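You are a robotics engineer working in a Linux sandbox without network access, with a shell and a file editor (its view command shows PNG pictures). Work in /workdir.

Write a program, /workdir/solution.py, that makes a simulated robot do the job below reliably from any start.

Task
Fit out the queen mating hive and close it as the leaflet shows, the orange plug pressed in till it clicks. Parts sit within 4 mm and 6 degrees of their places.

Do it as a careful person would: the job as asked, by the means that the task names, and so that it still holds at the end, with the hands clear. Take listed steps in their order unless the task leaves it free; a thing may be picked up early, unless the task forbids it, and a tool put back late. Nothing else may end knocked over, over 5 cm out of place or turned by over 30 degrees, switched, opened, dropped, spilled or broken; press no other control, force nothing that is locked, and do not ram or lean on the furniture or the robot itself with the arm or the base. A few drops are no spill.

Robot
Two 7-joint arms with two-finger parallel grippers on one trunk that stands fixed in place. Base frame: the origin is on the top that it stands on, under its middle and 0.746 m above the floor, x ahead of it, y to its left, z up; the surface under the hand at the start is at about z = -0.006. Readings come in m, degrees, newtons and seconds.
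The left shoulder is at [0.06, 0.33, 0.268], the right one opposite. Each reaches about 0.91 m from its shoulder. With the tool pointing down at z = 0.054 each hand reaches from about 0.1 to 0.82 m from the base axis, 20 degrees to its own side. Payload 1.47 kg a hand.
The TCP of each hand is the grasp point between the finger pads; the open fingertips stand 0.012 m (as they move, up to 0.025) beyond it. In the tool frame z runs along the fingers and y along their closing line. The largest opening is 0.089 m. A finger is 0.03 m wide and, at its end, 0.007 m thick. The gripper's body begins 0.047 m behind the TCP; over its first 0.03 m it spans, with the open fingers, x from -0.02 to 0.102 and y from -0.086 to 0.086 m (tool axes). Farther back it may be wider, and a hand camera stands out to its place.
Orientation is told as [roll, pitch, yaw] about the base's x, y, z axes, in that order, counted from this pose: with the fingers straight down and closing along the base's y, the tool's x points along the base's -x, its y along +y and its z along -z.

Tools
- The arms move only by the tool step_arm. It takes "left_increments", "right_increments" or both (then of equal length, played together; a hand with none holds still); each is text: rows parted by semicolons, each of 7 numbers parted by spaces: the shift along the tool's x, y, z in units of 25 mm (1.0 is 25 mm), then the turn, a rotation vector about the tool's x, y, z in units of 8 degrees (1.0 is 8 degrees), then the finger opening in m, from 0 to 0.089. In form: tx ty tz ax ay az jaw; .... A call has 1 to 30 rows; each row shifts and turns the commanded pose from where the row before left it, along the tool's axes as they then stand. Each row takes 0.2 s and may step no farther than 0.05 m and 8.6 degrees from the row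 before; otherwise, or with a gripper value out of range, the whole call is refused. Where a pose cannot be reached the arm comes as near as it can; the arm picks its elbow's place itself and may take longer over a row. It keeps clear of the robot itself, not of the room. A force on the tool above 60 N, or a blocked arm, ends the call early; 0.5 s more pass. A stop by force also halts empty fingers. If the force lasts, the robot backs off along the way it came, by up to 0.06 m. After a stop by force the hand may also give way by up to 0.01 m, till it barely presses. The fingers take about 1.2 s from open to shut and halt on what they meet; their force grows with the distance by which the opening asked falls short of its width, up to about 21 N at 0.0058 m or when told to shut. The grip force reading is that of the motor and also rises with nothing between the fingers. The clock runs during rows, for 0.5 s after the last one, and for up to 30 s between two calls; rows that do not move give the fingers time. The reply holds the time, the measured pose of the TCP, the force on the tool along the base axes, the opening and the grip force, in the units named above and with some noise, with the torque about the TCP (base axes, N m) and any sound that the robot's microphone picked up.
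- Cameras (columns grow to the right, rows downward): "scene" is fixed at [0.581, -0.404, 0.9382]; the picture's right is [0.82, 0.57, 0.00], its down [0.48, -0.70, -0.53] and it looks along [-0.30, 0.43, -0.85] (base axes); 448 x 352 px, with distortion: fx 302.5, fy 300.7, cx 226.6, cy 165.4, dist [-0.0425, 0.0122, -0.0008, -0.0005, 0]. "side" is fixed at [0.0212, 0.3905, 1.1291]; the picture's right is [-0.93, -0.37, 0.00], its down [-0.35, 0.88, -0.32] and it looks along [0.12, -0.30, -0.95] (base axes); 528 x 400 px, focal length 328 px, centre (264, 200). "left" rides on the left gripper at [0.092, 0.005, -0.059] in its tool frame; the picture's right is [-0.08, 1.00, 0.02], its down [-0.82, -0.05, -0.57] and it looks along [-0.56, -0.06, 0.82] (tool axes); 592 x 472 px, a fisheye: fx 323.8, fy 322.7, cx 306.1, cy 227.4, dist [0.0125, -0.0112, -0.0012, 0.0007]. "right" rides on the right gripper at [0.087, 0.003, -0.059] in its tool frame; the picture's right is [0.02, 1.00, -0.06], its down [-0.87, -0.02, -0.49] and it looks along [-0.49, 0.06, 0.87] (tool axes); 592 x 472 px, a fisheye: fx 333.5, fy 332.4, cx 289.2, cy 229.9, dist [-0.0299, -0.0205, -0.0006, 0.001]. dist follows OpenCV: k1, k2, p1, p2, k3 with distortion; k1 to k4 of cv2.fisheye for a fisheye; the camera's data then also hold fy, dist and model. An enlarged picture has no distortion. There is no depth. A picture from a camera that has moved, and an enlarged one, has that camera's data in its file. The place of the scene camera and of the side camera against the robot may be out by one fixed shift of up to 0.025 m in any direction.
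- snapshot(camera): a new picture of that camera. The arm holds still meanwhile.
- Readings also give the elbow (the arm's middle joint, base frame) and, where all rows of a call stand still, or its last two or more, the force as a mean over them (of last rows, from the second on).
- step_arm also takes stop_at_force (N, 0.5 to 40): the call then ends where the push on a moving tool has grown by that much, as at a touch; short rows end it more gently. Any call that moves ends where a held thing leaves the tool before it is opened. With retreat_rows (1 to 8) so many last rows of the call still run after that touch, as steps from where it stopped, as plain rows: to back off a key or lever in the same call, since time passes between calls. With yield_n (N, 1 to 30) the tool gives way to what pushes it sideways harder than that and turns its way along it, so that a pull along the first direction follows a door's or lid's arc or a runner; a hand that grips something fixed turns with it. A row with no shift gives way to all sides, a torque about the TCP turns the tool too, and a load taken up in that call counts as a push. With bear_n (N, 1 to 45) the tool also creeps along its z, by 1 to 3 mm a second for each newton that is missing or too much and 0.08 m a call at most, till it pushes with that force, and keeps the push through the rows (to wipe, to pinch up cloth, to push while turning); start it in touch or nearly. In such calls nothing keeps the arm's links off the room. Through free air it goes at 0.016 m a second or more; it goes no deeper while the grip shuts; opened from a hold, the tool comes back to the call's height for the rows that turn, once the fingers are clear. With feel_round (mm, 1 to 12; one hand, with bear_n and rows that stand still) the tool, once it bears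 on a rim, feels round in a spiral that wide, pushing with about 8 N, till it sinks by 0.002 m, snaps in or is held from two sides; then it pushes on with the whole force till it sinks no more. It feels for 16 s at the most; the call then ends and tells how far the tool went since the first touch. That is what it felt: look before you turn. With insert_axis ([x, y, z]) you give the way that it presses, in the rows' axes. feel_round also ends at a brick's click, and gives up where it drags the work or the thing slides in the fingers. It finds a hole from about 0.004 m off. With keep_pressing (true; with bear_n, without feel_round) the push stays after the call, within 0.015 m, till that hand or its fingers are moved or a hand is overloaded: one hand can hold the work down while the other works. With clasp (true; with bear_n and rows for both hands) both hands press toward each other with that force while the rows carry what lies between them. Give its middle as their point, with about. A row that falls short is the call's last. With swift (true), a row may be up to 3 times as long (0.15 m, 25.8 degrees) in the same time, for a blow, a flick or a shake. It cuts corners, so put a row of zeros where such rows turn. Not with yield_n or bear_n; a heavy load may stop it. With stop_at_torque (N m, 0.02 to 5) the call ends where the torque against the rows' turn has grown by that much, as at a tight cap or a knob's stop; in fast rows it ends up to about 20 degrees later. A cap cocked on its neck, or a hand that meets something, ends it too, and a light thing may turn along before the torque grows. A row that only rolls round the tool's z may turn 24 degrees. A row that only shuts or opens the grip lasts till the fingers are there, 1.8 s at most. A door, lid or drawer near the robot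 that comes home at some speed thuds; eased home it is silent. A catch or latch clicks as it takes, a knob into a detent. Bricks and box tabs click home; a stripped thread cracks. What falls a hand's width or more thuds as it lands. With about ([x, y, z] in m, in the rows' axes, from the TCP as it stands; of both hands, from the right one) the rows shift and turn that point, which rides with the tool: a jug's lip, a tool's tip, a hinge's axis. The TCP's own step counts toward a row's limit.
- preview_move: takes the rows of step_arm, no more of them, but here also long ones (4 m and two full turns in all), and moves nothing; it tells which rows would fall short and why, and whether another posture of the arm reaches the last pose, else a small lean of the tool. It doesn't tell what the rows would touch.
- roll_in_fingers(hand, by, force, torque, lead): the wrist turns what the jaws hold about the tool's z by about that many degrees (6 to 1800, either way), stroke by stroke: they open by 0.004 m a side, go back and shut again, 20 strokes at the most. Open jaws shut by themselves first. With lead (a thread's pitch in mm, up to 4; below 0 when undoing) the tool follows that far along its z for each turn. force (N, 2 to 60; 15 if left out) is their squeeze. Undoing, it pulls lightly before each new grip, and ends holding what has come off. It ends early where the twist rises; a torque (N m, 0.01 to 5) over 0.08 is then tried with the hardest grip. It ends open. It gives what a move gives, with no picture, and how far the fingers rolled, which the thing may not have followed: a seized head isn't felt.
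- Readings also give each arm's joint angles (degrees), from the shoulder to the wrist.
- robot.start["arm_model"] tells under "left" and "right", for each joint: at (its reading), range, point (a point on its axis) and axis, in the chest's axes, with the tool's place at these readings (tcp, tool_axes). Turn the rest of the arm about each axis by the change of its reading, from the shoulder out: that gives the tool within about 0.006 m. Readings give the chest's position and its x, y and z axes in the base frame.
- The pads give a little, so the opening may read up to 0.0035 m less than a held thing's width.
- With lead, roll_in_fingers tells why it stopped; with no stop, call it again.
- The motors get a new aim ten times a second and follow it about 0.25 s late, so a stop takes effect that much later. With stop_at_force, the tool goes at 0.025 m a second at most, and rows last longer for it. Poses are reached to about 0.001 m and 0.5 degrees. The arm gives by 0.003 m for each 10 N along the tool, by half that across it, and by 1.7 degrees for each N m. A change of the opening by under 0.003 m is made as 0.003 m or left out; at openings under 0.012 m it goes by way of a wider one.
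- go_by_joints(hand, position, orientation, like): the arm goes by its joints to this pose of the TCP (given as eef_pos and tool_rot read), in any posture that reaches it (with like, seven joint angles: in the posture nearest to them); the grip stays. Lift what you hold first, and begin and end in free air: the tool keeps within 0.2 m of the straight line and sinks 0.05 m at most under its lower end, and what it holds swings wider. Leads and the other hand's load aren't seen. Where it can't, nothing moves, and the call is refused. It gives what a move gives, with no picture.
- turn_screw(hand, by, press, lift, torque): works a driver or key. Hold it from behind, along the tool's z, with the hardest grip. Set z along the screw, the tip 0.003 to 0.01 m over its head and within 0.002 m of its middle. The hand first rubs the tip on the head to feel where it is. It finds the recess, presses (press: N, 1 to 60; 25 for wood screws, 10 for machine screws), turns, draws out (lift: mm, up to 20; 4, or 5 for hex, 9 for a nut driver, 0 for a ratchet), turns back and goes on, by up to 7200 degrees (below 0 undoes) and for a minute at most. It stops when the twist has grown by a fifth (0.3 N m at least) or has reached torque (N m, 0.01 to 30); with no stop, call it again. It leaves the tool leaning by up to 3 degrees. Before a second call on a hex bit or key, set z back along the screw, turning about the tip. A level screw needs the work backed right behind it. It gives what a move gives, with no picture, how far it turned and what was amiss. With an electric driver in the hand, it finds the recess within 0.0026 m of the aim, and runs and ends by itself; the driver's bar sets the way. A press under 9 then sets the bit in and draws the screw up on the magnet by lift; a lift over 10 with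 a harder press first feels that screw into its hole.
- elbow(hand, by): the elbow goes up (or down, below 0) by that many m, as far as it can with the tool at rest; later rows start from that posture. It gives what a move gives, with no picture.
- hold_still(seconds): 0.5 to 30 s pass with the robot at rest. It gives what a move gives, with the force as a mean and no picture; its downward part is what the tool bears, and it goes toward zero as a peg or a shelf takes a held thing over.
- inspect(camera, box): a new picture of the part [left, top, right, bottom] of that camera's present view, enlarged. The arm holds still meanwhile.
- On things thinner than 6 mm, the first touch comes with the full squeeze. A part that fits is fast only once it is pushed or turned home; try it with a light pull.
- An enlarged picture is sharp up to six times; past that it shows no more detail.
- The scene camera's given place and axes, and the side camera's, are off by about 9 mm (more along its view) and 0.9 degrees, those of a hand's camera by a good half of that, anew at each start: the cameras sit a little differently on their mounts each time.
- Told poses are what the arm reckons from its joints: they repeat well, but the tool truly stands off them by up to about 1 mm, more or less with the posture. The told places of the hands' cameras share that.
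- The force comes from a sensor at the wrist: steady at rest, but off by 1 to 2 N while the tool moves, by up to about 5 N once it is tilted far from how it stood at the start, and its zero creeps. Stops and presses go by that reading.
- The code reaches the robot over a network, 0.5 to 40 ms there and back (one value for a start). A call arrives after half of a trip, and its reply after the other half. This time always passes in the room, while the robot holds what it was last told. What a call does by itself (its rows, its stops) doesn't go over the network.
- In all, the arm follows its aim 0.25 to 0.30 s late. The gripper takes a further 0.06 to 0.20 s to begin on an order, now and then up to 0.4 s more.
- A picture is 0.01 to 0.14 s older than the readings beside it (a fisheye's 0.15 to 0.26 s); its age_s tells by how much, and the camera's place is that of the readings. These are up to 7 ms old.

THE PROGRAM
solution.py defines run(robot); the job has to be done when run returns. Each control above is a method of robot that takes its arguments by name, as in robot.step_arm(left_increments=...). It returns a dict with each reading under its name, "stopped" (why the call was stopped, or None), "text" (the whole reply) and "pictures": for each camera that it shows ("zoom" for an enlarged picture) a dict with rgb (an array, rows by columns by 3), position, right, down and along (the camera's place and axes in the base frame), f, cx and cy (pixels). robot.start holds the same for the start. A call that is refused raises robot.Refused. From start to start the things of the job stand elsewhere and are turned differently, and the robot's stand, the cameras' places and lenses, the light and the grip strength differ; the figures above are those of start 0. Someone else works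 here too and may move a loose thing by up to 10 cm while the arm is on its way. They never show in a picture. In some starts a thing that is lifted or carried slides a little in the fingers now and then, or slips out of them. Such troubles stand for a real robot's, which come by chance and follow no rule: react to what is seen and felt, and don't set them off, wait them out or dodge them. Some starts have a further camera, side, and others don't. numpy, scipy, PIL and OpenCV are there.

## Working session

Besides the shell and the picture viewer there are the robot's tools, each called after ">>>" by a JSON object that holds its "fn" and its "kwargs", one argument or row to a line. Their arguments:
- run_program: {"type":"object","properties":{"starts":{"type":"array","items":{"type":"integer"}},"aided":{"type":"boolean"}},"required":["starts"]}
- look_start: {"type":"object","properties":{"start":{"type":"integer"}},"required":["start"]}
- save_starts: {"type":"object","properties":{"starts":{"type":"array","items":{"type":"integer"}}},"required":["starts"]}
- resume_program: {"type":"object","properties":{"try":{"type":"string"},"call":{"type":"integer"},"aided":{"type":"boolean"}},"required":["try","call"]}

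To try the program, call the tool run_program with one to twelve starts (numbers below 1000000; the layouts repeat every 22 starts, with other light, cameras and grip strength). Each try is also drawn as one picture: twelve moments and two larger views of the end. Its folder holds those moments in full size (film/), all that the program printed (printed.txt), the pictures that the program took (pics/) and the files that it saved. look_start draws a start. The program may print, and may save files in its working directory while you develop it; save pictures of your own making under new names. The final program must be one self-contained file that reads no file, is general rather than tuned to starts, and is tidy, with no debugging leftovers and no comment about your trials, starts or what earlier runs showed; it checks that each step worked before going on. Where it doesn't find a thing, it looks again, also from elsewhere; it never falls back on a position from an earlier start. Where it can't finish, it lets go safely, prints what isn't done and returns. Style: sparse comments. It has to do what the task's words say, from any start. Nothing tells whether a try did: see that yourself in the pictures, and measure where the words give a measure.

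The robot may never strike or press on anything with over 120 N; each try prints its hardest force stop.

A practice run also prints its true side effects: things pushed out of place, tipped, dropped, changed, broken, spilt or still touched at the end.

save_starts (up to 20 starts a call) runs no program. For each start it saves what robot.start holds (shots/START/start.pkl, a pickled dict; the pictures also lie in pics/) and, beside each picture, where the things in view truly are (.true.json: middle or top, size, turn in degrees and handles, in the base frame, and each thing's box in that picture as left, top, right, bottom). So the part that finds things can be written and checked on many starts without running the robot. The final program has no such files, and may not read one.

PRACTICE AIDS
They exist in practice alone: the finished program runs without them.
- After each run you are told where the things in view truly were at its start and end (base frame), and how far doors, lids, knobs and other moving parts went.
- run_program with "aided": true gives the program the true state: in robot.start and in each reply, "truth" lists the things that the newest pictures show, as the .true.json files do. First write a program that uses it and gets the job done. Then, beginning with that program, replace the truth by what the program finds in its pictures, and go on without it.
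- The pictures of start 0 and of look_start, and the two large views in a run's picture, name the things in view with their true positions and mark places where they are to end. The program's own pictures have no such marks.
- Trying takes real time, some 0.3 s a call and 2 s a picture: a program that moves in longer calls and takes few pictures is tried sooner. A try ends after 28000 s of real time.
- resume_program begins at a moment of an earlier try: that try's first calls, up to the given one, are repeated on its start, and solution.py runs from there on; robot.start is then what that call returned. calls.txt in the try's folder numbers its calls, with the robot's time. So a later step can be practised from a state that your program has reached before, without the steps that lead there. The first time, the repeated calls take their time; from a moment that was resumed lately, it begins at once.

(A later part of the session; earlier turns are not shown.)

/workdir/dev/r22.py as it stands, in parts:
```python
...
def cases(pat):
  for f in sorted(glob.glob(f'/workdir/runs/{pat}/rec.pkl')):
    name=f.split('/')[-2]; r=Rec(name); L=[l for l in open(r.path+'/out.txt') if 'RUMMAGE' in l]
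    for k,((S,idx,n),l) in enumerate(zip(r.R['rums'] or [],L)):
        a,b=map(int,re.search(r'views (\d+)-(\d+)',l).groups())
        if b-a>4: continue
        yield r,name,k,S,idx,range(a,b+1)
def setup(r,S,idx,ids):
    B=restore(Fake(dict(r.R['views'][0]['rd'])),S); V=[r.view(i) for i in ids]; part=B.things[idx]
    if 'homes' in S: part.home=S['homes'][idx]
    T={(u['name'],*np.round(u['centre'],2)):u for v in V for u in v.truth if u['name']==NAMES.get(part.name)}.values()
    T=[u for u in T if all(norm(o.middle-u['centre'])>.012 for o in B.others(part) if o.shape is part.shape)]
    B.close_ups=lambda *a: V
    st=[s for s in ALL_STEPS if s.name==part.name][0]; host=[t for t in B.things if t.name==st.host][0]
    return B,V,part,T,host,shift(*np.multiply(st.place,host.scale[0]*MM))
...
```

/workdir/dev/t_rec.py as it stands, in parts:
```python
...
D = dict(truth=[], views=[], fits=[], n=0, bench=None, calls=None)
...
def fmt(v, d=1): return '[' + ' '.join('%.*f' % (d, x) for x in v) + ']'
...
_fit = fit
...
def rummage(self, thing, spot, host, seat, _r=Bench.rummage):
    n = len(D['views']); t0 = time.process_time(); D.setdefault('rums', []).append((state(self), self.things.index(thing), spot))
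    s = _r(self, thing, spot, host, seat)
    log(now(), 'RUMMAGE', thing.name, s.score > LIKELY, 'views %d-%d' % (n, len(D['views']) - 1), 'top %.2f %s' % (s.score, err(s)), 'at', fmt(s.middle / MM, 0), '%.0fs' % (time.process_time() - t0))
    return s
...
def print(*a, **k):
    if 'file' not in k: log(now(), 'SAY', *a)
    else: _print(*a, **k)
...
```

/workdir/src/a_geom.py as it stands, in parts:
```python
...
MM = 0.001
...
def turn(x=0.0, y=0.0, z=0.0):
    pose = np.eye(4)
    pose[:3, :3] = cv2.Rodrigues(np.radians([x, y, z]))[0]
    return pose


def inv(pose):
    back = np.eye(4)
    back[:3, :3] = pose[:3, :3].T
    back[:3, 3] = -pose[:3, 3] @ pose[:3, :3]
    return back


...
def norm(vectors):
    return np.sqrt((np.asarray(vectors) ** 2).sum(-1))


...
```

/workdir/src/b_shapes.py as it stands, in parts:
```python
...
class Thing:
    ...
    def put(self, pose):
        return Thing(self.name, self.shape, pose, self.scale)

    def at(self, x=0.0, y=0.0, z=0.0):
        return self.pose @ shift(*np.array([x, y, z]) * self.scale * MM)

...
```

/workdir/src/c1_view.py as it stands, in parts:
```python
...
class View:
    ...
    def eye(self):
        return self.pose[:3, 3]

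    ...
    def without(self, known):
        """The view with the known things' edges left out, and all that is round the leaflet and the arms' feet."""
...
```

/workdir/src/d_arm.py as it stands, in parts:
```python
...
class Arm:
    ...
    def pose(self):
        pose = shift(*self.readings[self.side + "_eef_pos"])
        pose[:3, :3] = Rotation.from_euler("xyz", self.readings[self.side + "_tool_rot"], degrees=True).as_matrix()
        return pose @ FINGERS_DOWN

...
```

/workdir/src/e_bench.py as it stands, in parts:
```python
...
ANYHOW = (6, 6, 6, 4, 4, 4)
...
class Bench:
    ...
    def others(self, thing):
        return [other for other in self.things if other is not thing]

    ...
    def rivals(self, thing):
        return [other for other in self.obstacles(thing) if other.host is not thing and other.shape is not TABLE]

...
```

```bash
cd /workdir; cat dev/e.sh dev/m2.sh dev/show.py; grep -vE "found" runs/037_start330/out.txt | cut -c1-160 | head -70
```

```text
#!/bin/bash
# e.sh run from to [drop pattern] [width]
grep -v "${4:-found\|STEP\|CALL FAILED\|   from}" /workdir/runs/$1/out.txt | awk -v a=$2 -v b=$3 '{n=substr($2,2)+0} n>=a && n<=b' | sed 's/track //; s/^ *[0-9]* //; s/  */ /g; s/-0\.0/0/g; s/\b0\./\./g; s/ at \[\([^]]*\)\] \[[^]]*\] y[^ ]* t[^ ]*/ at \1/' | cut -c1-${5:-130}
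#!/bin/bash
awk -v a=$2 -v b=$3 '{n=substr($2,2)+0} n>=a && n<=b' /workdir/runs/$1/moves.txt | sed 's/step_arm/s/; s/hold_still/h/; s/go_by_joints/J/; s/miss.*\][0-9.]*//; s/stopped in row.*/STOP/; s/ gap//; s/ Tz//; s/[0-9.]* times;.*//; s/  */ /g; s/\(\[[-0-9]*\)\.[0-9] \([-0-9]*\)\.[0-9] /\1 \2 /' | cut -c1-${4:-90}
from rlib import *
# show.py run n1 n2 ... : views nearest to these call numbers
r=Rec(sys.argv[1]); N=np.array([v['n'] for v in r.R['views']]); ids=[int(np.abs(N-int(n)).argmin()) for n in sys.argv[2:]]
sheet([r.view(i).lens['rgb'] for i in ids],min(3,len(ids)),480); print(ids,N[ids])
 238 #129 STEP 0 feeder
scale 1.0187 level -6.3
 238 #129 PLAN 0 feeder  right to box slant 15/15 drop 0 cost 0.9 
 243 #133   track 0 feeder  0.72 d [0.5 -1.1 0.0] [-0.0 0.0 -0.2] err - 
 250 #136   track 1 feeder  0.42 d [0.3 -0.5 0.0] [-0.0 0.0 0.1] err - 
 263 #144 CALL FAILED the feeder slipped out of the fingers stopped (right hand): the held thing left the tool; the commanded pose is now the measured one [145.
 263 #144 SAY feeder: the feeder slipped out of the fingers
 295 #168   track 2 box  0.52 d [0.7 -0.3 -0.0] [-0.0 0.0 -0.0] err - 
 295 #168   track 3 float  0.29 d [3.0 10.5 0.0] [0.0 0.0 -0.6] err - 
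 295 #168 RUMMAGE feeder True views 38-42 top 0.48 - at [154 -14 20] 34s
 295 #168 PLAN 1 NONE
 347 #179 SAY feeder: the feeder cannot be gripped where it lay
 382 #203   track 4 box  0.55 d [-0.2 -0.2 -0.0] [-0.0 -0.0 -0.0] err - 
 382 #203   track 5 float  0.46 d [-0.3 -0.4 0.0] [-0.0 0.0 3.1] err - 
 382 #203 RUMMAGE feeder True views 43-47 top 0.55 - at [136 -107 20] 33s
 382 #203 PLAN 2 feeder HANDOVER w8 s1 left to box slant 119/30 drop 0 cost 12.2 
 416 #207   track 6 feeder  0.38 d [0.7 0.0 -0.0] [0.0 -0.0 0.1] err - 
 424 #210   track 7 feeder  0.24 d [0.9 0.8 0.0] [0.0 -0.0 0.1] err - 
 430 #215 SAY feeder: the feeder is not between the fingers
 460 #233   track 8 box  0.55 d [-0.3 0.0 0.0] [0.0 0.0 0.0] err - 
 460 #233 RUMMAGE feeder True views 50-54 top 0.54 - at [139 -102 20] 33s
 511 #244 SAY feeder: the feeder cannot be gripped where it lay
 548 #266   track 9 box  0.58 d [-0.2 0.0 -0.0] [0.0 0.0 0.0] err - 
 548 #266 RUMMAGE feeder True views 55-59 top 0.62 - at [144 -131 20] 32s
 548 #266 PLAN 3 feeder  left to table slant 0/0 drop 0 cost 0.2 
 589 #272   track 10 feeder  0.59 d [-0.6 0.0 0.0] [0.0 -0.0 -0.0] err - 
 597 #275   track 11 feeder  0.63 d [-0.2 0.1 0.0] [0.0 -0.0 0.1] err - 
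 613 #285   track 12 feeder held 0.54 d [1.5 0.4 -5.9] [0.3 -6.7 -0.1] v1 0s err -
 623 #289   track 13 feeder held 0.60 d [-0.3 0.1 -0.3] [0.1 -0.4 0.1] v1 0s err -
 630 #294 PLAN 4 feeder  right to table slant 30/60 drop 0 cost 5.3 
 643 #301   track 14 feeder  0.56 d [0.6 -1.9 0.0] [-0.0 -0.0 -0.2] err - 
 651 #304   track 15 feeder  0.39 d [1.1 -1.0 0.0] [0.0 0.0 0.1] err - 
 656 #309 SAY feeder: the feeder is not between the fingers
 686 #328   track 16 box  0.54 d [0.6 0.0 0.0] [0.0 -0.0 -0.0] err - 
 686 #328   track 17 float  0.47 d [0.3 -1.0 0.0] [-0.0 0.0 -0.6] err - 
 686 #328 RUMMAGE feeder True views 66-70 top 0.55 - at [201 -152 20] 32s
 686 #328 PLAN 5 feeder  right to table slant 30/60 drop 0 cost 6.3 
 721 #331   track 18 feeder  0.56 d [-0.3 0.2 -0.0] [-0.0 0.0 -0.1] err - 
 729 #334   track 19 feeder  0.48 d [1.9 -0.8 0.0] [-0.0 0.0 1.0] err - 
 734 #339 SAY feeder: the feeder is not between the fingers
 764 #358   track 20 box  0.57 d [0.2 0.2 0.0] [-0.0 -0.0 0.0] err - 
 764 #358   track 21 float  0.43 d [-0.1 -0.1 0.0] [-0.0 0.0 -0.2] err - 
 764 #358 RUMMAGE feeder True views 73-77 top 0.54 - at [203 -158 20] 33s
 764 #358 PLAN 6 feeder HANDOVER w8 s1 left to box slant 120/30 drop 0 cost 12.8 
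 796 #361   track 22 feeder  0.40 d [0.3 0.6 -0.0] [-0.0 0.0 -0.1] err - 
 804 #364   track 23 feeder  0.20 d [-0.9 0.1 0.0] [0.0 0.0 -0.2] err - NOT SEEN
 814 #372 SAY feeder: the feeder is not between the fingers
 842 #391   track 24 box  0.54 d [-0.7 0.1 0.0] [0.0 0.0 0.0] err - 
 842 #391   track 25 float  0.46 d [-0.1 0.1 0.0] [-0.0 0.0 0.2] err - 
 842 #391 RUMMAGE feeder True views 80-84 top 0.65 - at [201 -152 20] 33s
 895 #402 SAY feeder: the feeder cannot be gripped where it lay
 930 #425   track 26 box  0.50 d [0.5 -0.1 0.0] [0.0 -0.0 -0.0] err - 
 930 #425   track 27 float  0.46 d [0.2 0.2 0.0] [-0.0 0.0 -0.0] err - 
 930 #425 RUMMAGE feeder True views 85-89 top 0.60 - at [148 -133 20] 32s
 930 #425 PLAN 7 feeder  left to table slant 0/0 drop 0 cost 0.1 
 968 #430   track 28 feeder  0.59 d [0.1 0.3 0.0] [0.0 0.0 -0.1] err - 
 977 #433   track 29 feeder  0.65 d [-0.4 -0.3 -0.0] [0.0 0.0 0.0] err - 
 982 #438 SAY feeder: the feeder is not between the fingers
 990 #441 SAY Stopped: the feeder could not be put in its place. Not done: feeder, float, float, excluder, frame, frame, frame, frame, lid, crown board, plug, r
1004 #457 END
```

```bash
cd /workdir; sed -n '130,145p;196,216p;296,310p' runs/037_start330/moves.txt | cut -c1-210
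```

```text
 240 #130 r go_by_joints [190.0 -117.8 315.6] [0.4 0.1 -0.5] gap 60.0 Tz 0.01  
 242 #131 r go_by_joints [20.4 -200.3 291.8] [0.0 0.8 -0.7] gap 60.0 Tz 0.00  
 243 #132 r hold_still [20.5 -199.9 292.0] [0.0 0.6 -0.4] gap 60.0 Tz -0.01  
 243 #133 r inspect [20.5 -199.9 292.0] [0.0 0.6 -0.4] gap 60.0 Tz 0.00  2.14 times; it has an f, cx and cy of its own
 250 #134 r step_arm [20.8 -194.8 141.6] [-0.2 0.5 -0.7] gap 60.0 Tz 0.01 miss [-0.4 0.9 0.3]0.2 
 250 #135 r hold_still [20.8 -194.8 141.7] [-0.2 0.5 -0.6] gap 60.0 Tz 0.01  
 250 #136 r inspect [20.8 -194.8 141.7] [-0.2 0.5 -0.6] gap 60.0 Tz 0.00  1.21 times; it has an f, cx and cy of its own
 252 #137 r step_arm [21.8 -196.7 141.9] [-0.2 0.6 -0.9] gap 16.1 Tz 0.01 miss [0.3 -0.5 0.6]0.5 
 254 #138 r step_arm [21.2 -201.9 101.3] [-0.1 0.7 -0.6] gap 16.1 Tz 0.01 miss [-0.0 -0.5 -0.7]0.2 
 255 #139 r step_arm [21.1 -201.4 101.8] [0.0 0.7 -0.6] gap 16.1 Tz 0.00 miss [-0.1 0.2 0.0]0.2 
 256 #140 r hold_still [21.1 -201.5 103.0] [0.1 0.9 -0.6] gap 16.1 Tz 0.00  
 258 #141 r step_arm [21.2 -201.3 102.5] [0.0 0.5 -0.7] gap 7.9 Tz 0.02 miss [0.1 0.2 -0.5]0.0 
 259 #142 r step_arm [21.3 -201.6 116.6] [0.0 0.2 -2.6] gap 7.9 Tz -0.01 miss [0.1 -0.3 -0.9]0.0 
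 262 #143 r step_arm [21.7 -201.6 293.1] [-0.1 0.6 -2.5] gap 7.9 Tz 0.00 miss [0.4 0.0 1.1]0.1 
 263 #144 r go_by_joints FAILED the feeder slipped out of the fingers
 264 #145 l step_arm [242.7 591.3 413.8] [0.1 -0.3 -0.1] gap 60.0 Tz 0.01 miss [-0.5 -0.6 0.7]0.1 
 373 #196 r hold_still [142.8 9.6 338.9] [0.6 -0.8 -0.3] gap 59.5 Tz 0.00  
 373 #197 r inspect [142.8 9.6 338.9] [0.6 -0.8 -0.3] gap 59.5 Tz 0.00  1.24 times; it has an f, cx and cy of its own
 376 #198 r go_by_joints [202.9 40.8 331.1] [0.2 -0.5 -0.5] gap 59.5 Tz -0.01  
 377 #199 r hold_still [202.6 40.8 330.9] [-0.1 -0.5 -0.4] gap 59.5 Tz -0.01  
 377 #200 r inspect [202.6 40.8 330.9] [-0.1 -0.5 -0.4] gap 59.5 Tz 0.00  1.24 times; it has an f, cx and cy of its own
 381 #201 r go_by_joints [177.4 27.8 336.2] [-0.3 0.0 -1.2] gap 59.5 Tz 0.01  
 382 #202 r hold_still [177.5 27.7 336.3] [0.0 0.2 -1.2] gap 59.5 Tz 0.01  
 382 #203 r inspect [177.5 27.7 336.3] [0.0 0.2 -1.2] gap 59.5 Tz 0.00  1.24 times; it has an f, cx and cy of its own
 414 #204 r go_by_joints [131.5 -82.7 323.3] [-0.3 0.3 -0.8] gap 59.5 Tz 0.01  
 415 #205 r go_by_joints [100.1 -158.9 238.1] [0.7 -0.3 -0.4] gap 59.5 Tz 0.00  
 416 #206 r hold_still [100.3 -158.7 238.6] [0.6 -0.3 -0.5] gap 59.5 Tz 0.00  
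 416 #207 r inspect [100.3 -158.7 238.6] [0.6 -0.3 -0.5] gap 59.5 Tz 0.00  2.67 times; it has an f, cx and cy of its own
 423 #208 r step_arm [102.5 -158.4 88.0] [0.3 -0.3 -0.6] gap 59.5 Tz 0.00 miss [1.3 0.1 -0.3]0.1 
 424 #209 r hold_still [102.5 -158.3 88.2] [0.3 -0.3 -0.7] gap 59.5 Tz -0.01  
 424 #210 r inspect [102.5 -158.3 88.2] [0.3 -0.3 -0.7] gap 59.5 Tz 0.00  1.36 times; it has an f, cx and cy of its own
 425 #211 r step_arm [101.6 -157.8 88.1] [0.3 -0.4 -0.4] gap 15.6 Tz -0.01 miss [-0.6 -0.1 -0.2]0.3 
 427 #212 r step_arm [102.1 -157.1 68.4] [0.1 -0.5 0.9] gap 15.6 Tz -0.01 miss [0.1 0.8 20.1]0.3 stopped in row 7 (right hand): the force on the tool changed by as much as was asked; the commanded pose now lies
 428 #213 r hold_still [102.1 -157.0 68.4] [-0.1 -0.4 -0.2] gap 15.6 Tz 0.00  
 429 #214 r step_arm [102.1 -157.1 68.4] [-0.2 -0.7 -0.1] gap 15.6 Tz 0.01 miss [0.0 -0.1 0.0]0.0 
 430 #215 r step_arm [101.1 -158.1 87.7] [0.1 -0.7 -0.9] gap 15.6 Tz 0.00 miss [-1.1 -0.4 -0.6]0.3 
 431 #216 l step_arm [242.6 590.8 413.4] [0.2 0.2 -0.3] gap 59.5 Tz 0.00 miss [-0.1 0.0 0.0]0.0 
 634 #296 l go_by_joints [388.1 273.0 421.8] [0.5 0.1 -0.1] gap 59.5 Tz 0.02  
 636 #297 l go_by_joints [242.8 590.8 414.4] [0.3 0.2 -0.4] gap 59.5 Tz 0.00  
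 640 #298 r go_by_joints [361.3 -302.7 313.5] [-0.1 0.0 -1.2] gap 60.5 Tz 0.00  
 642 #299 r go_by_joints [176.0 -93.2 218.3] [-0.2 0.2 -1.4] gap 60.5 Tz -0.01  
 643 #300 r hold_still [176.3 -93.5 218.2] [0.0 0.3 -1.4] gap 60.5 Tz -0.03  
 643 #301 r inspect [176.3 -93.5 218.2] [0.0 0.3 -1.4] gap 60.5 Tz 0.00  1.93 times; it has an f, cx and cy of its own
 650 #302 r step_arm [172.1 -86.5 66.1] [-0.2 0.6 -1.5] gap 60.5 Tz -0.02 miss [-1.4 -0.7 0.4]0.4 
 651 #303 r hold_still [172.1 -86.4 66.3] [-0.2 0.8 -1.3] gap 60.5 Tz -0.03  
 651 #304 r inspect [172.1 -86.4 66.3] [-0.2 0.8 -1.3] gap 60.5 Tz 0.00  1.36 times; it has an f, cx and cy of its own
 652 #305 r step_arm [174.8 -86.8 65.5] [0.0 0.8 -1.3] gap 16.3 Tz -0.03 miss [0.4 0.0 -0.2]0.1 
 653 #306 r step_arm [175.2 -86.9 62.0] [0.1 0.6 -0.9] gap 16.3 Tz -0.05 miss [-3.0 9.2 33.6]0.1 stopped in row 3 (right hand): the force on the tool changed by as much as was asked; the commanded pose now lies
 654 #307 r hold_still [175.2 -86.9 62.0] [0.0 0.7 -1.3] gap 16.3 Tz -0.04  
 655 #308 r step_arm [175.2 -86.9 62.0] [0.0 0.6 -1.2] gap 16.3 Tz -0.04 miss [0.0 0.0 0.0]0.0 
 656 #309 r step_arm [174.1 -87.6 65.6] [-0.3 0.8 -1.3] gap 16.3 Tz -0.02 miss [-0.3 -0.8 -0.1]0.1 
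 657 #310 l step_arm [243.2 590.9 414.3] [0.2 0.2 -0.3] gap 59.5 Tz 0.00 miss [0.0 0.0 0.0]0.0 
```

```bash
cd /workdir/dev; python3 show.py 037_start330 207 210 272 301 304 430
```

```text
[48, 49, 60, 64, 65, 90] [207 210 272 301 304 430]
```

View /workdir/view/a.jpg

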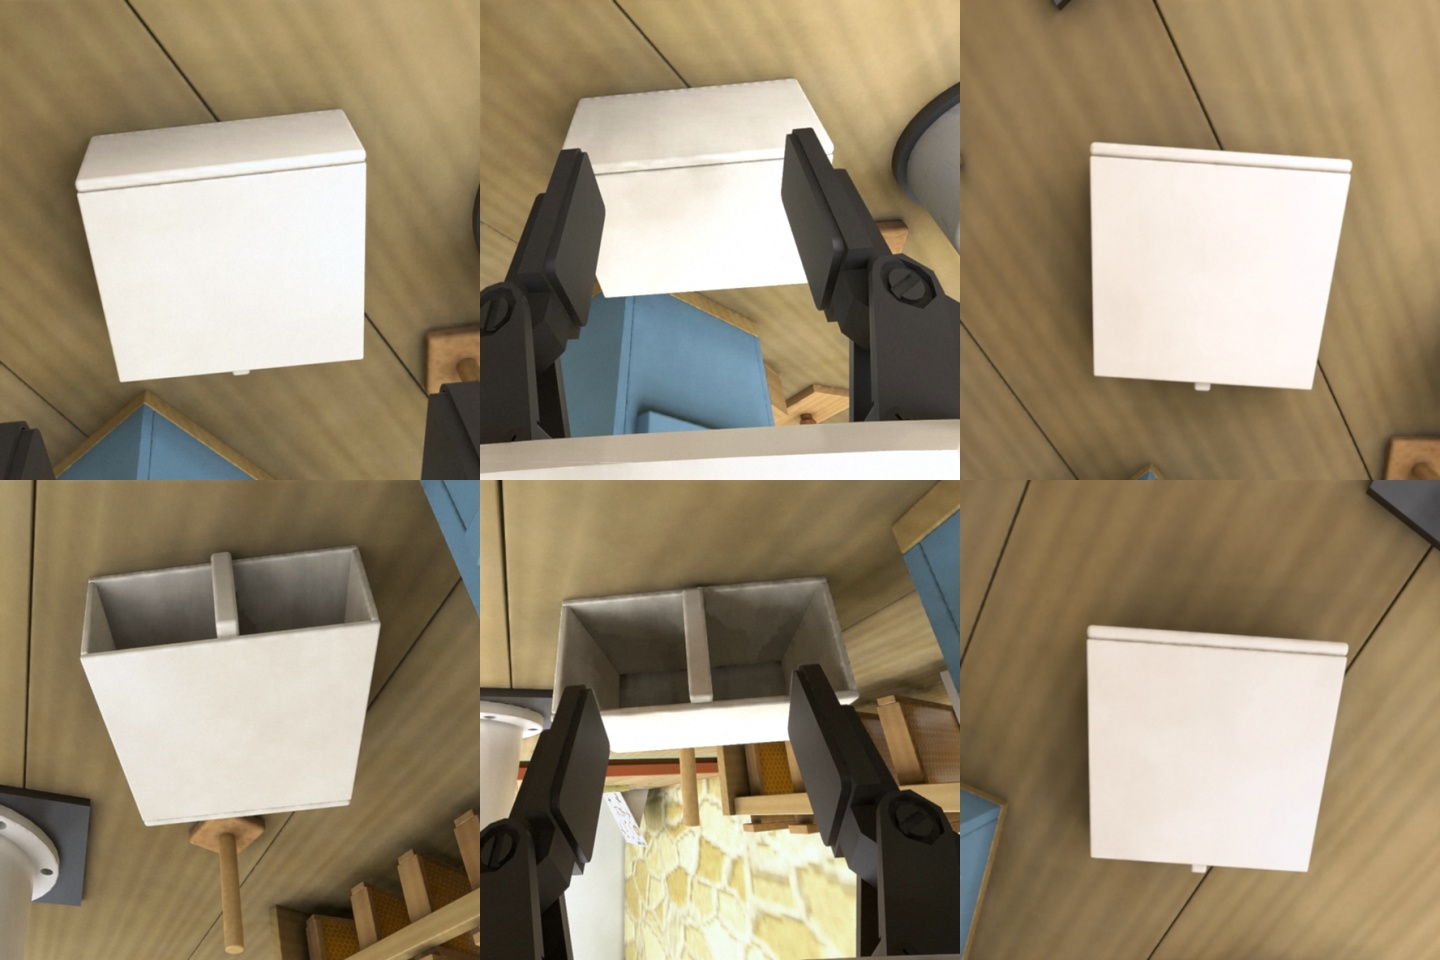

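```bash
cd /workdir/dev; cat rlib.py; cat r22.py | head -40
```

```text
from vlib import *
import solution,glob,builtins
print=builtins.print
class Rec:
    def __init__(s,name):
        s.path=glob.glob(f'/workdir/runs/{name}')[0]; R=pickle.load(open(s.path+'/rec.pkl','rb')); s.R=R; s.fits=R['fits']; s.cache={}
        s.B=restore(Fake(dict(R['views'][0]['rd'])),R['state'])
    def view(s,i):
        if i not in s.cache:
            if len(s.cache)>25: s.cache.clear()
            d=s.R['views'][i]; s.B.arms[0].readings.update(d['rd']); a=s.B.arms[d['side']=='right']
            v=View(a.camera,dict(d['lens'],rgb=cv2.imdecode(d['png'],1)),np.vstack([b for a in s.B.arms for b in a.balls(a.joints,a.gap)])); v.truth=d['truth']; v.tool=a.pose; v.id=i; s.cache[i]=v
        return s.cache[i]
    def case(s,k):
        t,ids,spread,others,frame,held=s.fits[k]
        return unpack(t),[s.view(i) for i in ids],spread,[unpack(o) for o in others],frame
def sheet(ims,cols,size,f='a.jpg'):
    ims=[cv2.resize(im,(size,size*im.shape[0]//im.shape[1]),interpolation=cv2.INTER_AREA) for im in ims]; h=max(i.shape[0] for i in ims)
    ims=[np.pad(i,((0,h-i.shape[0]),(0,0),(0,0))) for i in ims]; ims+=[0*ims[0]]*(-len(ims)%cols)
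    cv2.imwrite('/workdir/view/'+f,np.vstack([np.hstack(ims[i:i+cols]) for i in range(0,len(ims),cols)])[...,::-1])
def surveys(pat='*'):
    for f in sorted(glob.glob(f'/workdir/runs/{pat}/state0.pkl')):
        try: r=Rec(f.split('/')[-2])
        except Exception: continue
        r.S=pickle.load(open(f,'rb')); r.name=f.split('/')[-2]; r.ids=[i for i,d in enumerate(r.R['views']) if d['n']<=r.S['n']]
        T={}
        for i in r.ids:
            for u in r.R['views'][i]['truth']: T[(u['name'],*np.round(u['centre'],2))]=u
        r.T=list(T.values()); r.things=[unpack(p) for p in r.S['things']]
        yield r
from rlib import *
import re
def cases(pat):
  for f in sorted(glob.glob(f'/workdir/runs/{pat}/rec.pkl')):
    name=f.split('/')[-2]; r=Rec(name); L=[l for l in open(r.path+'/out.txt') if 'RUMMAGE' in l]
    for k,((S,idx,n),l) in enumerate(zip(r.R['rums'] or [],L)):
        a,b=map(int,re.search(r'views (\d+)-(\d+)',l).groups())
        if b-a>4: continue
        yield r,name,k,S,idx,range(a,b+1)
def setup(r,S,idx,ids):
    B=restore(Fake(dict(r.R['views'][0]['rd'])),S); V=[r.view(i) for i in ids]; part=B.things[idx]
    if 'homes' in S: part.home=S['homes'][idx]
    T={(u['name'],*np.round(u['centre'],2)):u for v in V for u in v.truth if u['name']==NAMES.get(part.name)}.values()
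    T=[u for u in T if all(norm(o.middle-u['centre'])>.012 for o in B.others(part) if o.shape is part.shape)]
    B.close_ups=lambda *a: V
    st=[s for s in ALL_STEPS if s.name==part.name][0]; host=[t for t in B.things if t.name==st.host][0]
    return B,V,part,T,host,shift(*np.multiply(st.place,host.scale[0]*MM))
if __name__=='__main__':
  solution.log=lambda *a:None
  for a in sys.argv[1:]:
   run,kk=a.split(':')
   for r,name,k,S,idx,ids in cases('0*_start'+run):
    if kk and str(k) not in kk.split(','): continue
    B,V,part,T,host,seat=setup(r,S,idx,ids); D['bench']=B; t0=time.process_time(); far=T and norm((part.middle-T[0]['centre'])[:2]); F=[]
    solution.fit=lambda *a,**k:(F.append(solution._fit(*a,**k)),D.update(last=F[-1]),F[-1])[2]
    ok=B.rummage(part,part.middle if np.isscalar(r.R["rums"][k][2]) else r.R["rums"][k][2],host,seat); e=lambda t: norm(t.middle-truth_of(t,T)[0]['centre']) if T else 1; good=e(part)<.006; F=[f for f in F if f.shape is part.shape]
    print(run,k,part.name,'OK' if ok and good else 'WRONG' if ok else 'miss','far %.2f'%far if T else 'unseen',T and T[0]['tilt'],'%.0f'%lean(part.pose),'near %d/%d'%(sum(e(f)<.006 for f in F),len(F)),*['%.2f/%.0f/%.0f'%(f.score,e(f)/MM,lean(f.pose)) for f in F[-6:-2]],'%.0fs'%(time.process_time()-t0),flush=True)
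```

```bash
cd /workdir/dev; ./m2.sh 037_start330 332 339; ./m2.sh 037_start330 362 372; ./m2.sh 037_start330 431 438; ./m2.sh 037_start330 273 281
```

```text
 728 #332 r s [173 -86 66.7] [-0.1 0.5 -1.5] 59.5 -0.03 
 729 #333 r h [173 -86 66.8] [0.0 0.5 -1.5] 59.5 -0.03 
 729 #334 r inspect [173 -86 66.8] [0.0 0.5 -1.5] 59.5 0.00 
 730 #335 r s [174 -86 65.8] [0.2 0.6 -1.5] 16.3 -0.04 
 731 #336 r s [174 -87 62.4] [0.0 1.0 -1.0] 16.3 -0.07 STOP
 732 #337 r h [174 -87 62.4] [-0.1 0.7 -0.9] 16.3 -0.06 
 733 #338 r s [174 -87 62.4] [-0.1 0.6 -1.0] 16.3 -0.06 
 734 #339 r s [173 -86 65.7] [0.1 0.7 -1.2] 16.3 -0.05 
 803 #362 r s [225 -215 88.1] [0.0 -0.5 -1.0] 60.0 -0.02 
 804 #363 r h [225 -215 88.3] [-0.1 -0.6 -1.1] 60.0 -0.02 
 804 #364 r inspect [225 -215 88.3] [-0.1 -0.6 -1.1] 60.0 0.00 
 806 #365 r s [226 -214 87.3] [0.0 -0.6 -1.3] 15.6 -0.02 
 808 #366 r s [227 -214 48.2] [0.0 -0.3 -1.0] 15.6 -0.01 
 809 #367 r s [227 -214 48.2] [0.2 -0.3 -1.1] 15.6 -0.01 
 810 #368 r s [227 -214 48.1] [0.4 -0.4 -1.2] 15.6 -0.02 
 811 #369 r h [227 -214 47.9] [0.3 -0.4 -1.1] 15.6 -0.02 
 812 #370 r s [227 -214 47.8] [0.2 -0.2 -0.9] 0.0 -0.01 
 813 #371 r s [226 -214 47.8] [0.1 -0.2 -0.8] 16.1 -0.01 
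 814 #372 r s [226 -215 88.1] [0.1 -0.5 -1.1] 16.1 -0.02 
 976 #431 l s [121 -76 87.1] [1.0 0.6 0.5] 60.0 0.00 
 977 #432 l h [121 -75 87.1] [0.8 0.5 0.4] 60.0 -0.01 
 977 #433 l snapshot [121 -75 87.1] [0.8 0.5 0.4] 60.0 0.00 taken
 978 #434 l s [120 -76 87.6] [0.9 0.4 0.4] 16.3 -0.01 
 980 #435 l s [120 -77 71.9] [0.8 0.6 1.0] 16.3 -0.01 STOP
 981 #436 l h [120 -77 71.9] [0.8 0.4 0.8] 16.3 -0.01 
 981 #437 l s [120 -77 71.9] [0.9 0.4 0.8] 16.3 -0.01 
 982 #438 l s [120 -75 87.8] [0.8 0.5 0.4] 16.3 -0.01 
 596 #273 l s [180 -82 87.6] [0.4 0.6 0.3] 59.5 0.01 
 597 #274 l h [181 -82 87.5] [0.4 0.5 0.2] 59.5 0.00 
 597 #275 l snapshot [181 -82 87.5] [0.4 0.5 0.2] 59.5 0.00 taken
 598 #276 l s [181 -81 87.3] [0.4 0.6 0.2] 16.1 0.00 
 601 #277 l s [181 -81 47.3] [0.4 0.4 0.2] 16.1 0.02 
 602 #278 l h [181 -81 47.3] [0.4 0.4 0.1] 16.1 0.02 
 604 #279 l s [181 -81 47.3] [0.0 0.7 0.8] 7.9 -0.05 
 605 #280 l s [181 -81 62.5] [0.4 0.5 -1.9] 7.9 0.00 
 609 #281 l s [182 -81 237.4] [0.5 0.4 -1.9] 7.9 0.00 
```

```bash
cd /workdir/dev; cat > r70.py <<'E'
from r22 import *
solution.log=lambda *a:None
for a in sys.argv[1:]:
   run,kk=a.split(':')
   for r,name,k,S,idx,ids in cases('0*_start'+run):
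    if kk and str(k) not in kk.split(','): continue
    B,V,part,T,host,seat=setup(r,S,idx,ids); D['bench']=B; t0=time.process_time()
    s=B.rummage(part,r.R["rums"][k][2],host,seat); W=[v.without(B.rivals(part)) for v in V]; out=[]
    for ax in np.eye(3):
        g=s.put(s.at(z=s.shape.height/2)@turn(*180*ax)@inv(s.at(z=s.shape.height/2))@s.pose)
        f=solution._fit(g,W,ANYHOW,B.others(part)); f2=solution._fit(f,W,ANYHOW,B.others(part)); out.append('%.2f/%.2f d%.0f'%(f.score,f2.score,norm(f2.middle-s.middle)/MM))
    print(run,k,part.name,'%.2f'%s.score,fmt(s.pose[:3,2],1),*out,'%.0fs'%(time.process_time()-t0),flush=True)
E
(python3 r70.py 330:0,1,2,3 & python3 r70.py 330:4,5,6,7; wait) 2>&1 | tail -12; cat r59.py
```

```text
330 4 feeder 0.55 [-0.4 0.9 -0.0] 0.54/0.54 d6 0.54/0.54 d6 0.55/0.55 d0 42s
330 0 feeder 0.48 [0.6 0.8 0.0] 0.42/0.42 d6 0.42/0.42 d6 0.48/0.48 d0 43s
330 5 feeder 0.54 [0.4 -0.9 0.0] 0.54/0.54 d6 0.54/0.54 d6 0.54/0.54 d0 45s
330 1 feeder 0.54 [-0.6 -0.8 0.0] 0.52/0.52 d6 0.52/0.52 d6 0.54/0.54 d0 44s
330 2 feeder 0.54 [0.6 0.8 -0.0] 0.50/0.51 d6 0.50/0.51 d6 0.54/0.54 d0 43s
330 6 feeder 0.65 [-0.4 0.9 0.0] 0.64/0.64 d6 0.64/0.64 d6 0.65/0.65 d0 45s
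330 3 feeder 0.62 [0.6 0.8 0.0] 0.59/0.59 d6 0.59/0.59 d6 0.62/0.62 d0 44s
330 7 feeder 0.60 [-0.4 0.9 0.0] 0.55/0.55 d6 0.55/0.56 d6 0.60/0.59 d0 44s
from r25 import *
import re
def case(r,k):
    S,idx,seats=r.R['plans'][k]; B=restore(Fake(dict(r.R['views'][0]['rd'])),S); D['bench']=B; part=B.things[idx]
    host=[t for t in B.things if t.shape is {PLUG:CROWN,FLOAT:FEEDER}.get(part.shape,BOX)][0]
    if not any(t.name=='wall' for t in B.furniture): B.furniture+=[*room_walls(B.box.middle[1],.9),Thing("trunk's foot", TRUNK_FOOT, shift())]
    return B,part,host,seats
if __name__=='__main__':
  for name in sys.argv[1:]:
    r=Rec('03[345]_start'+name); T=open(r.path+'/out.txt').read(); out=[]
    for k in range(len(r.R['plans'])):
        old=re.search(r'PLAN %d (.*)'%k,T).group(1); B,part,host,seats=case(r,k); part.pinched='pull' in old
        m=solution._plan(B,part,host,seats)
        new='%s %s to %s slant %.0f/%.0f drop %.0f cost %.1f'%('HANDOVER'*bool(m.start.giver),m.arm.side,m.host.name,slant(part.pose@m.grip.pose),slant(m.seat@m.grip.pose),m.drop/MM,m.cost)+(' pull %.1f'%m.start.pull if m.start.helper else '') if m else 'NONE'
        oc=re.search(r'cost ([\d.]+)',old)
        if not m or not oc or abs(float(oc.group(1))-m.cost)>.25 or m.host.name not in old: out.append('   %d %s -> %s'%(k,old[:75],new))
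    print(name,int(name)%22,len(r.R['plans']),*out,sep='\n' if out else ' ',flush=True)
```

```bash
cd /workdir/dev; ./e.sh 037_start348 835 1075 | head -90; grep "found" ../runs/037_start348/out.txt | tr '\n' ' '
```

```text
#841 97 box .52 d [.2 -.1 .0] [0 0 .1] err - 
#841 98 lid .49 d [-.7 -1.2 -.3] [0 -.1 .0] err - 
#841 PLAN 10 crown board left to box slant 15/15 drop 0 cost 1.0 
#845 99 crown board .57 d [-.7 .4 0] [0 .0 0] err - 
#848 100 crown board .04 d [.3 -1.4 .0] [.0 .0 4.1] err - NOT SEEN
#848 SAY crown board: the crown board is not where it was
#866 RUMMAGE crown board True views 87-91 top .60 - at [266 257 11] 27s
#866 PLAN 11 crown board right to box slant 0/0 drop 0 cost .0 
#871 101 crown board .52 d [.5 .4 0] [0 .0 0] err - 
#874 102 crown board .47 d [-.1 -.1 0] [0 .0 .0] err - 
#882 SAY crown board: the crown board slipped out of the fingers
#904 103 plug block .03 d [-5.2 -1.7 .0] [.0 0 -.3] err - NOT SEEN
#904 RUMMAGE crown board True views 94-98 top .56 - at [289 103 10] 28s
#904 PLAN 12 crown board left to box slant 0/0 drop 0 cost .1 
#907 104 crown board .52 d [-.3 .5 0] [0 .0 0] err - 
#910 105 crown board .40 d [-.2 .1 0] [0 0 0] err - 
#922 106 box .50 d [.5 .2 .0] [0 0 0] err - 
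#922 107 crown board held .41 d [.2 -.4 .0] [.1 .0 0] v1 0s err -
#926 108 box .36 d [-.1 -.3 .0] [0 0 0] err - 
#926 109 crown board held .41 d [0 -.2 .2] [.2 -.1 .1] v1 0s err -
#935 110 box .63 d [.0 .3 .0] [0 0 .0] err - 
#935 111 crown board .56 d [.2 -.8 -.1] [.5 .1 -.2] err - 
#935 PLAN 13 plug right to crown board slant 47/30 drop 4 cost 2.7 
#941 112 plug .48 d [.7 0 .0] [.0 0 2.2] err - 
#944 113 plug .44 d [.0 -.8 .0] [.0 .0 .3] err - 
#956 114 box .68 d [.4 -.7 0] [.0 .0 -.1] err - 
#956 115 crown board .37 d [.9 .3 0] [.0 0 -.8] err - 
#956 116 plug held .62 d [.5 0 1.2] [.0 -.2 .0] v1 0s err -
#960 117 box .59 d [.2 -.4 0] [.0 .0 .1] err - 
#960 118 crown board .48 d [-.8 .1 0] [0 0 .4] err - 
#960 119 plug held .55 d [.0 .3 1.0] [0 -.1 .0] v1 0s err -
#969 120 box .66 d [.1 .2 .0] [.0 .0 -.1] err - 
#969 121 crown board .34 d [-.4 -.3 .0] [0 0 .3] err - NOT SEEN
#969 122 crown board .34 d [-.4 -.3 .0] [0 0 .3] err - 
#969 123 plug .52 d [-.5 .0 1.1] [-.7 0 .0] err - 
#989 PLAN 14 roof left to box slant 0/0 drop 0 cost .0 
#992 124 roof .64 d [-.3 -.7 0] [0 0 .2] err - 
#995 125 roof .47 d [1.0 -1.6 0] [.0 .0 -.1] err - 
#1004 126 box .00 d [.0 .0 .0] [.0 .0 .0] err - NOT SEEN
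#1004 127 roof held .56 d [3.2 0 -1.2] [.2 .1 -.3] v1 0s err -
#1015 128 box .00 d [.0 .0 .0] [.0 .0 .0] err - NOT SEEN
#1015 129 box .20 d [1.4 3.4 .0] [0 .0 .4] err - NOT SEEN
#1015 130 roof held .23 d [-2.7 .7 1.3] [.3 .1 -.2] v2 3s err -
#1015 SAY roof: the box is not where it was
#1037 PLAN 15 roof left to box slant 15/1 drop 0 cost .1 
#1043 131 box .00 d [.0 .0 .0] [.0 .0 .0] err - NOT SEEN
#1043 132 roof held .49 d [1.8 -.1 -6.9] [.0 -.2 .2] v1 0s err -
#1048 133 box .00 d [.0 .0 .0] [.0 .0 .0] err - NOT SEEN
#1048 134 box .21 d [1.6 2.7 .0] [0 .0 .2] err - NOT SEEN
#1048 135 roof held .24 d [-.8 .4 1.0] [.4 .1 -.1] v2 3s err -
#1048 SAY roof: the box is not where it was
#1070 PLAN 16 roof left to box slant 15/1 drop 0 cost .1 
   found box 0.00 -    found roof 0.48 -    found stand 0.46 -    found crown board 0.51 -    found lid 0.57 -    found feeder 0.59 -    found float 0.44 -    found float 0.38 -    found plug 0.38 -    found plug block 0.52 -    found frame 0.63 -    found frame 0.62 -    found frame 0.59 -    found excluder 0.58 -    found frame 0.54 - 2547 #1006 CALL FAILED go_by_joints was refused: it found no way there; nothing moved 2549 #1009 CALL FAILED go_by_joints was refused: it found no way there; nothing moved 
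```

```bash
cd /workdir/dev; grep -E "PLAN|SAY|lift" ../runs/037_start338/out.txt | cut -c1-150; for d in ../runs/03[03]_start*; do s=${d##*start}; if [ $((s%22)) = 8 ]; then echo $d; grep -E "PLAN|SAY|END" $d/out.txt | cut -c1-150; fi; done; grep -h "pull " ../runs/037_*/out.txt | cut -c1-130
```

```text
 196 #106 PLAN 0 feeder  right to box slant 15/15 drop 0 cost 0.5 
 246 #136 PLAN 1 float  right to feeder slant 0/0 drop 0 cost 0.3 
 298 #168 PLAN 2 float  right to feeder slant 15/15 drop 0 cost 0.3 
 349 #198 PLAN 3 excluder  right to box slant 1/0 drop 5 cost 1.4 
 371 #214 SAY excluder: the excluder is pinched in the stand
 378 #219 PLAN 4 excluder  right to box slant 1/0 drop 5 cost 11.4 
1221 #396   lift 11.4 score 0.53 view 42 -
1602 #489   lift 10.5 score 0.54 view 45 -
5490 #1276   lift 11.8 score 0.58 view 50 -
5591 #1314   lift 10.5 score 0.56 view 53 -
5867 #1385   lift 12.1 score 0.59 view 56 -
6828 #1604   lift 1.3 score 0.59 view 61 -
6940 #1705 SAY excluder: the excluder does not go in
6962 #1719 PLAN 5 float  left to feeder slant 31/30 drop 0 cost 1.2 
7022 #1757 PLAN 6 float  left to feeder slant 15/15 drop 0 cost 0.2 
7069 #1787 PLAN 7 excluder  right to box slant 15/2 drop 8 cost 2.1 
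7105 #1811 PLAN 8 frame  right to box slant 1/0 drop 1 cost 0.1 
7127 #1827   lift -0.0 score 0.66 view 96 -
7174 #1863 PLAN 9 frame  right to box slant 0/0 drop 0 cost 0.1 
../runs/030_start162
 165 #88 PLAN 0 feeder  right to box slant 15/15 drop 0 cost 0.4  
 213 #114 PLAN 1 float  right to feeder slant 0/0 drop 0 cost 0.3  
 262 #141 PLAN 2 float  right to feeder slant 15/15 drop 0 cost 0.3  
 315 #173 PLAN 3 excluder  right to box slant 0/0 drop 5 cost 1.4  
 336 #186 SAY excluder: the excluder is pinched in the stand
 344 #191 PLAN 4 excluder  right to box slant 1/0 drop 5 cost 11.4 pull 2.7 
4193 #678 SAY excluder: the box is not where it was
4225 #700 PLAN 5 excluder  right to box slant 1/1 drop 6 cost 1.6  
4243 #711 SAY excluder: the box is not where it was
4274 #733 PLAN 6 excluder  right to box slant 1/1 drop 5 cost 1.4  
4366 #815 SAY excluder: the excluder does not go in
4370 #818 PLAN 7 excluder  right to box slant 2/1 drop 5 cost 1.4  
4384 #829 SAY excluder: the box is not where it was
4387 #831 SAY excluder: the excluder slipped out of the fingers
4661 #950 PLAN 8 NONE
4661 #950 SAY excluder: the excluder cannot be gripped where it lay
4949 #1060 PLAN 9 NONE
4949 #1060 SAY excluder: the excluder cannot be gripped where it lay
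5234 #1170 PLAN 10 NONE
5234 #1170 SAY excluder: the excluder cannot be gripped where it lay
5517 #1281 PLAN 11 NONE
5517 #1281 SAY excluder: the excluder cannot be gripped where it lay
5794 #1392 PLAN 12 NONE
5794 #1392 SAY excluder: the excluder cannot be gripped where it lay
5825 #1394 SAY Stopped: the excluder could not be put in its place. Not done: excluder, frame, frame, frame, frame, lid, crown board, plug, roof.
5830 #1398 END
../runs/033_start206
 286 #156 PLAN 0 feeder  right to box slant 15/15 drop 0 cost 0.4 
 337 #186 PLAN 1 float  right to feeder slant 0/0 drop 0 cost 0.0 
 389 #218 PLAN 2 float  right to feeder slant 15/15 drop 0 cost 0.3 
 440 #248 PLAN 3 excluder  right to box slant 1/0 drop 6 cost 1.6 
 463 #262 SAY excluder: the excluder is pinched in the stand
 470 #267 PLAN 4 excluder  right to box slant 1/0 drop 6 cost 11.6 
4492 #1248 PLAN 5 frame  right to box slant 1/0 drop 1 cost 0.2 
4564 #1299 PLAN 6 frame  right to box slant 1/0 drop 0 cost 0.0 
4631 #1348 PLAN 7 frame  right to box slant 1/0 drop 0 cost 0.1 
4701 #1400 PLAN 8 frame  right to box slant 0/0 drop 10 cost 3.0 
4735 #1423 SAY frame: the frame is pinched in the stand
4742 #1428 PLAN 9 frame  right to box slant 1/0 drop 10 cost 4.5 pull 8.1 at [-72 -65 129] slant 55
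4951 #1551 PLAN 10 lid  right to box slant 0/0 drop 0 cost 0.1 
4998 #1582 PLAN 11 crown board  right to box slant 0/0 drop 0 cost 0.1 
5010 #1588 SAY crown board: the crown board is not where it was
5042 #1609 PLAN 12 crown board  right to box slant 0/0 drop 0 cost 0.1 
5122 #1645 PLAN 13 plug  right to crown board slant 45/30 drop 4 cost 1.9 
5181 #1685 PLAN 14 roof  right to box slant 0/0 drop 0 cost 0.1 
5243 #1727 SAY roof: the roof is not where it was
5810 #2042 END
 515 #269 PLAN 6 excluder  right to box slant 1/0 drop 6 cost 3.0 pull 9.5 at [139 -49 124] slant 70
 391 #230 PLAN 4 excluder  left to box slant 15/15 drop 5 cost 1.9 pull 12.0 at [28 65 129] slant 20
 388 #212 PLAN 4 excluder  left to box slant 1/0 drop 5 cost 1.8 pull 12.0 at [28 67 129] slant 40
 442 #239 PLAN 5 excluder  left to box slant 1/0 drop 5 cost 1.8 pull 12.0 at [31 65 130] slant 40
 399 #219 PLAN 4 excluder  right to box slant 15/15 drop 5 cost 2.5 pull 10.1 at [-62 -56 130] slant 40
 525 #282 PLAN 5 excluder  left to box slant 29/30 drop 4 cost 2.6 pull 12.0 at [32 -62 130] slant 40
```

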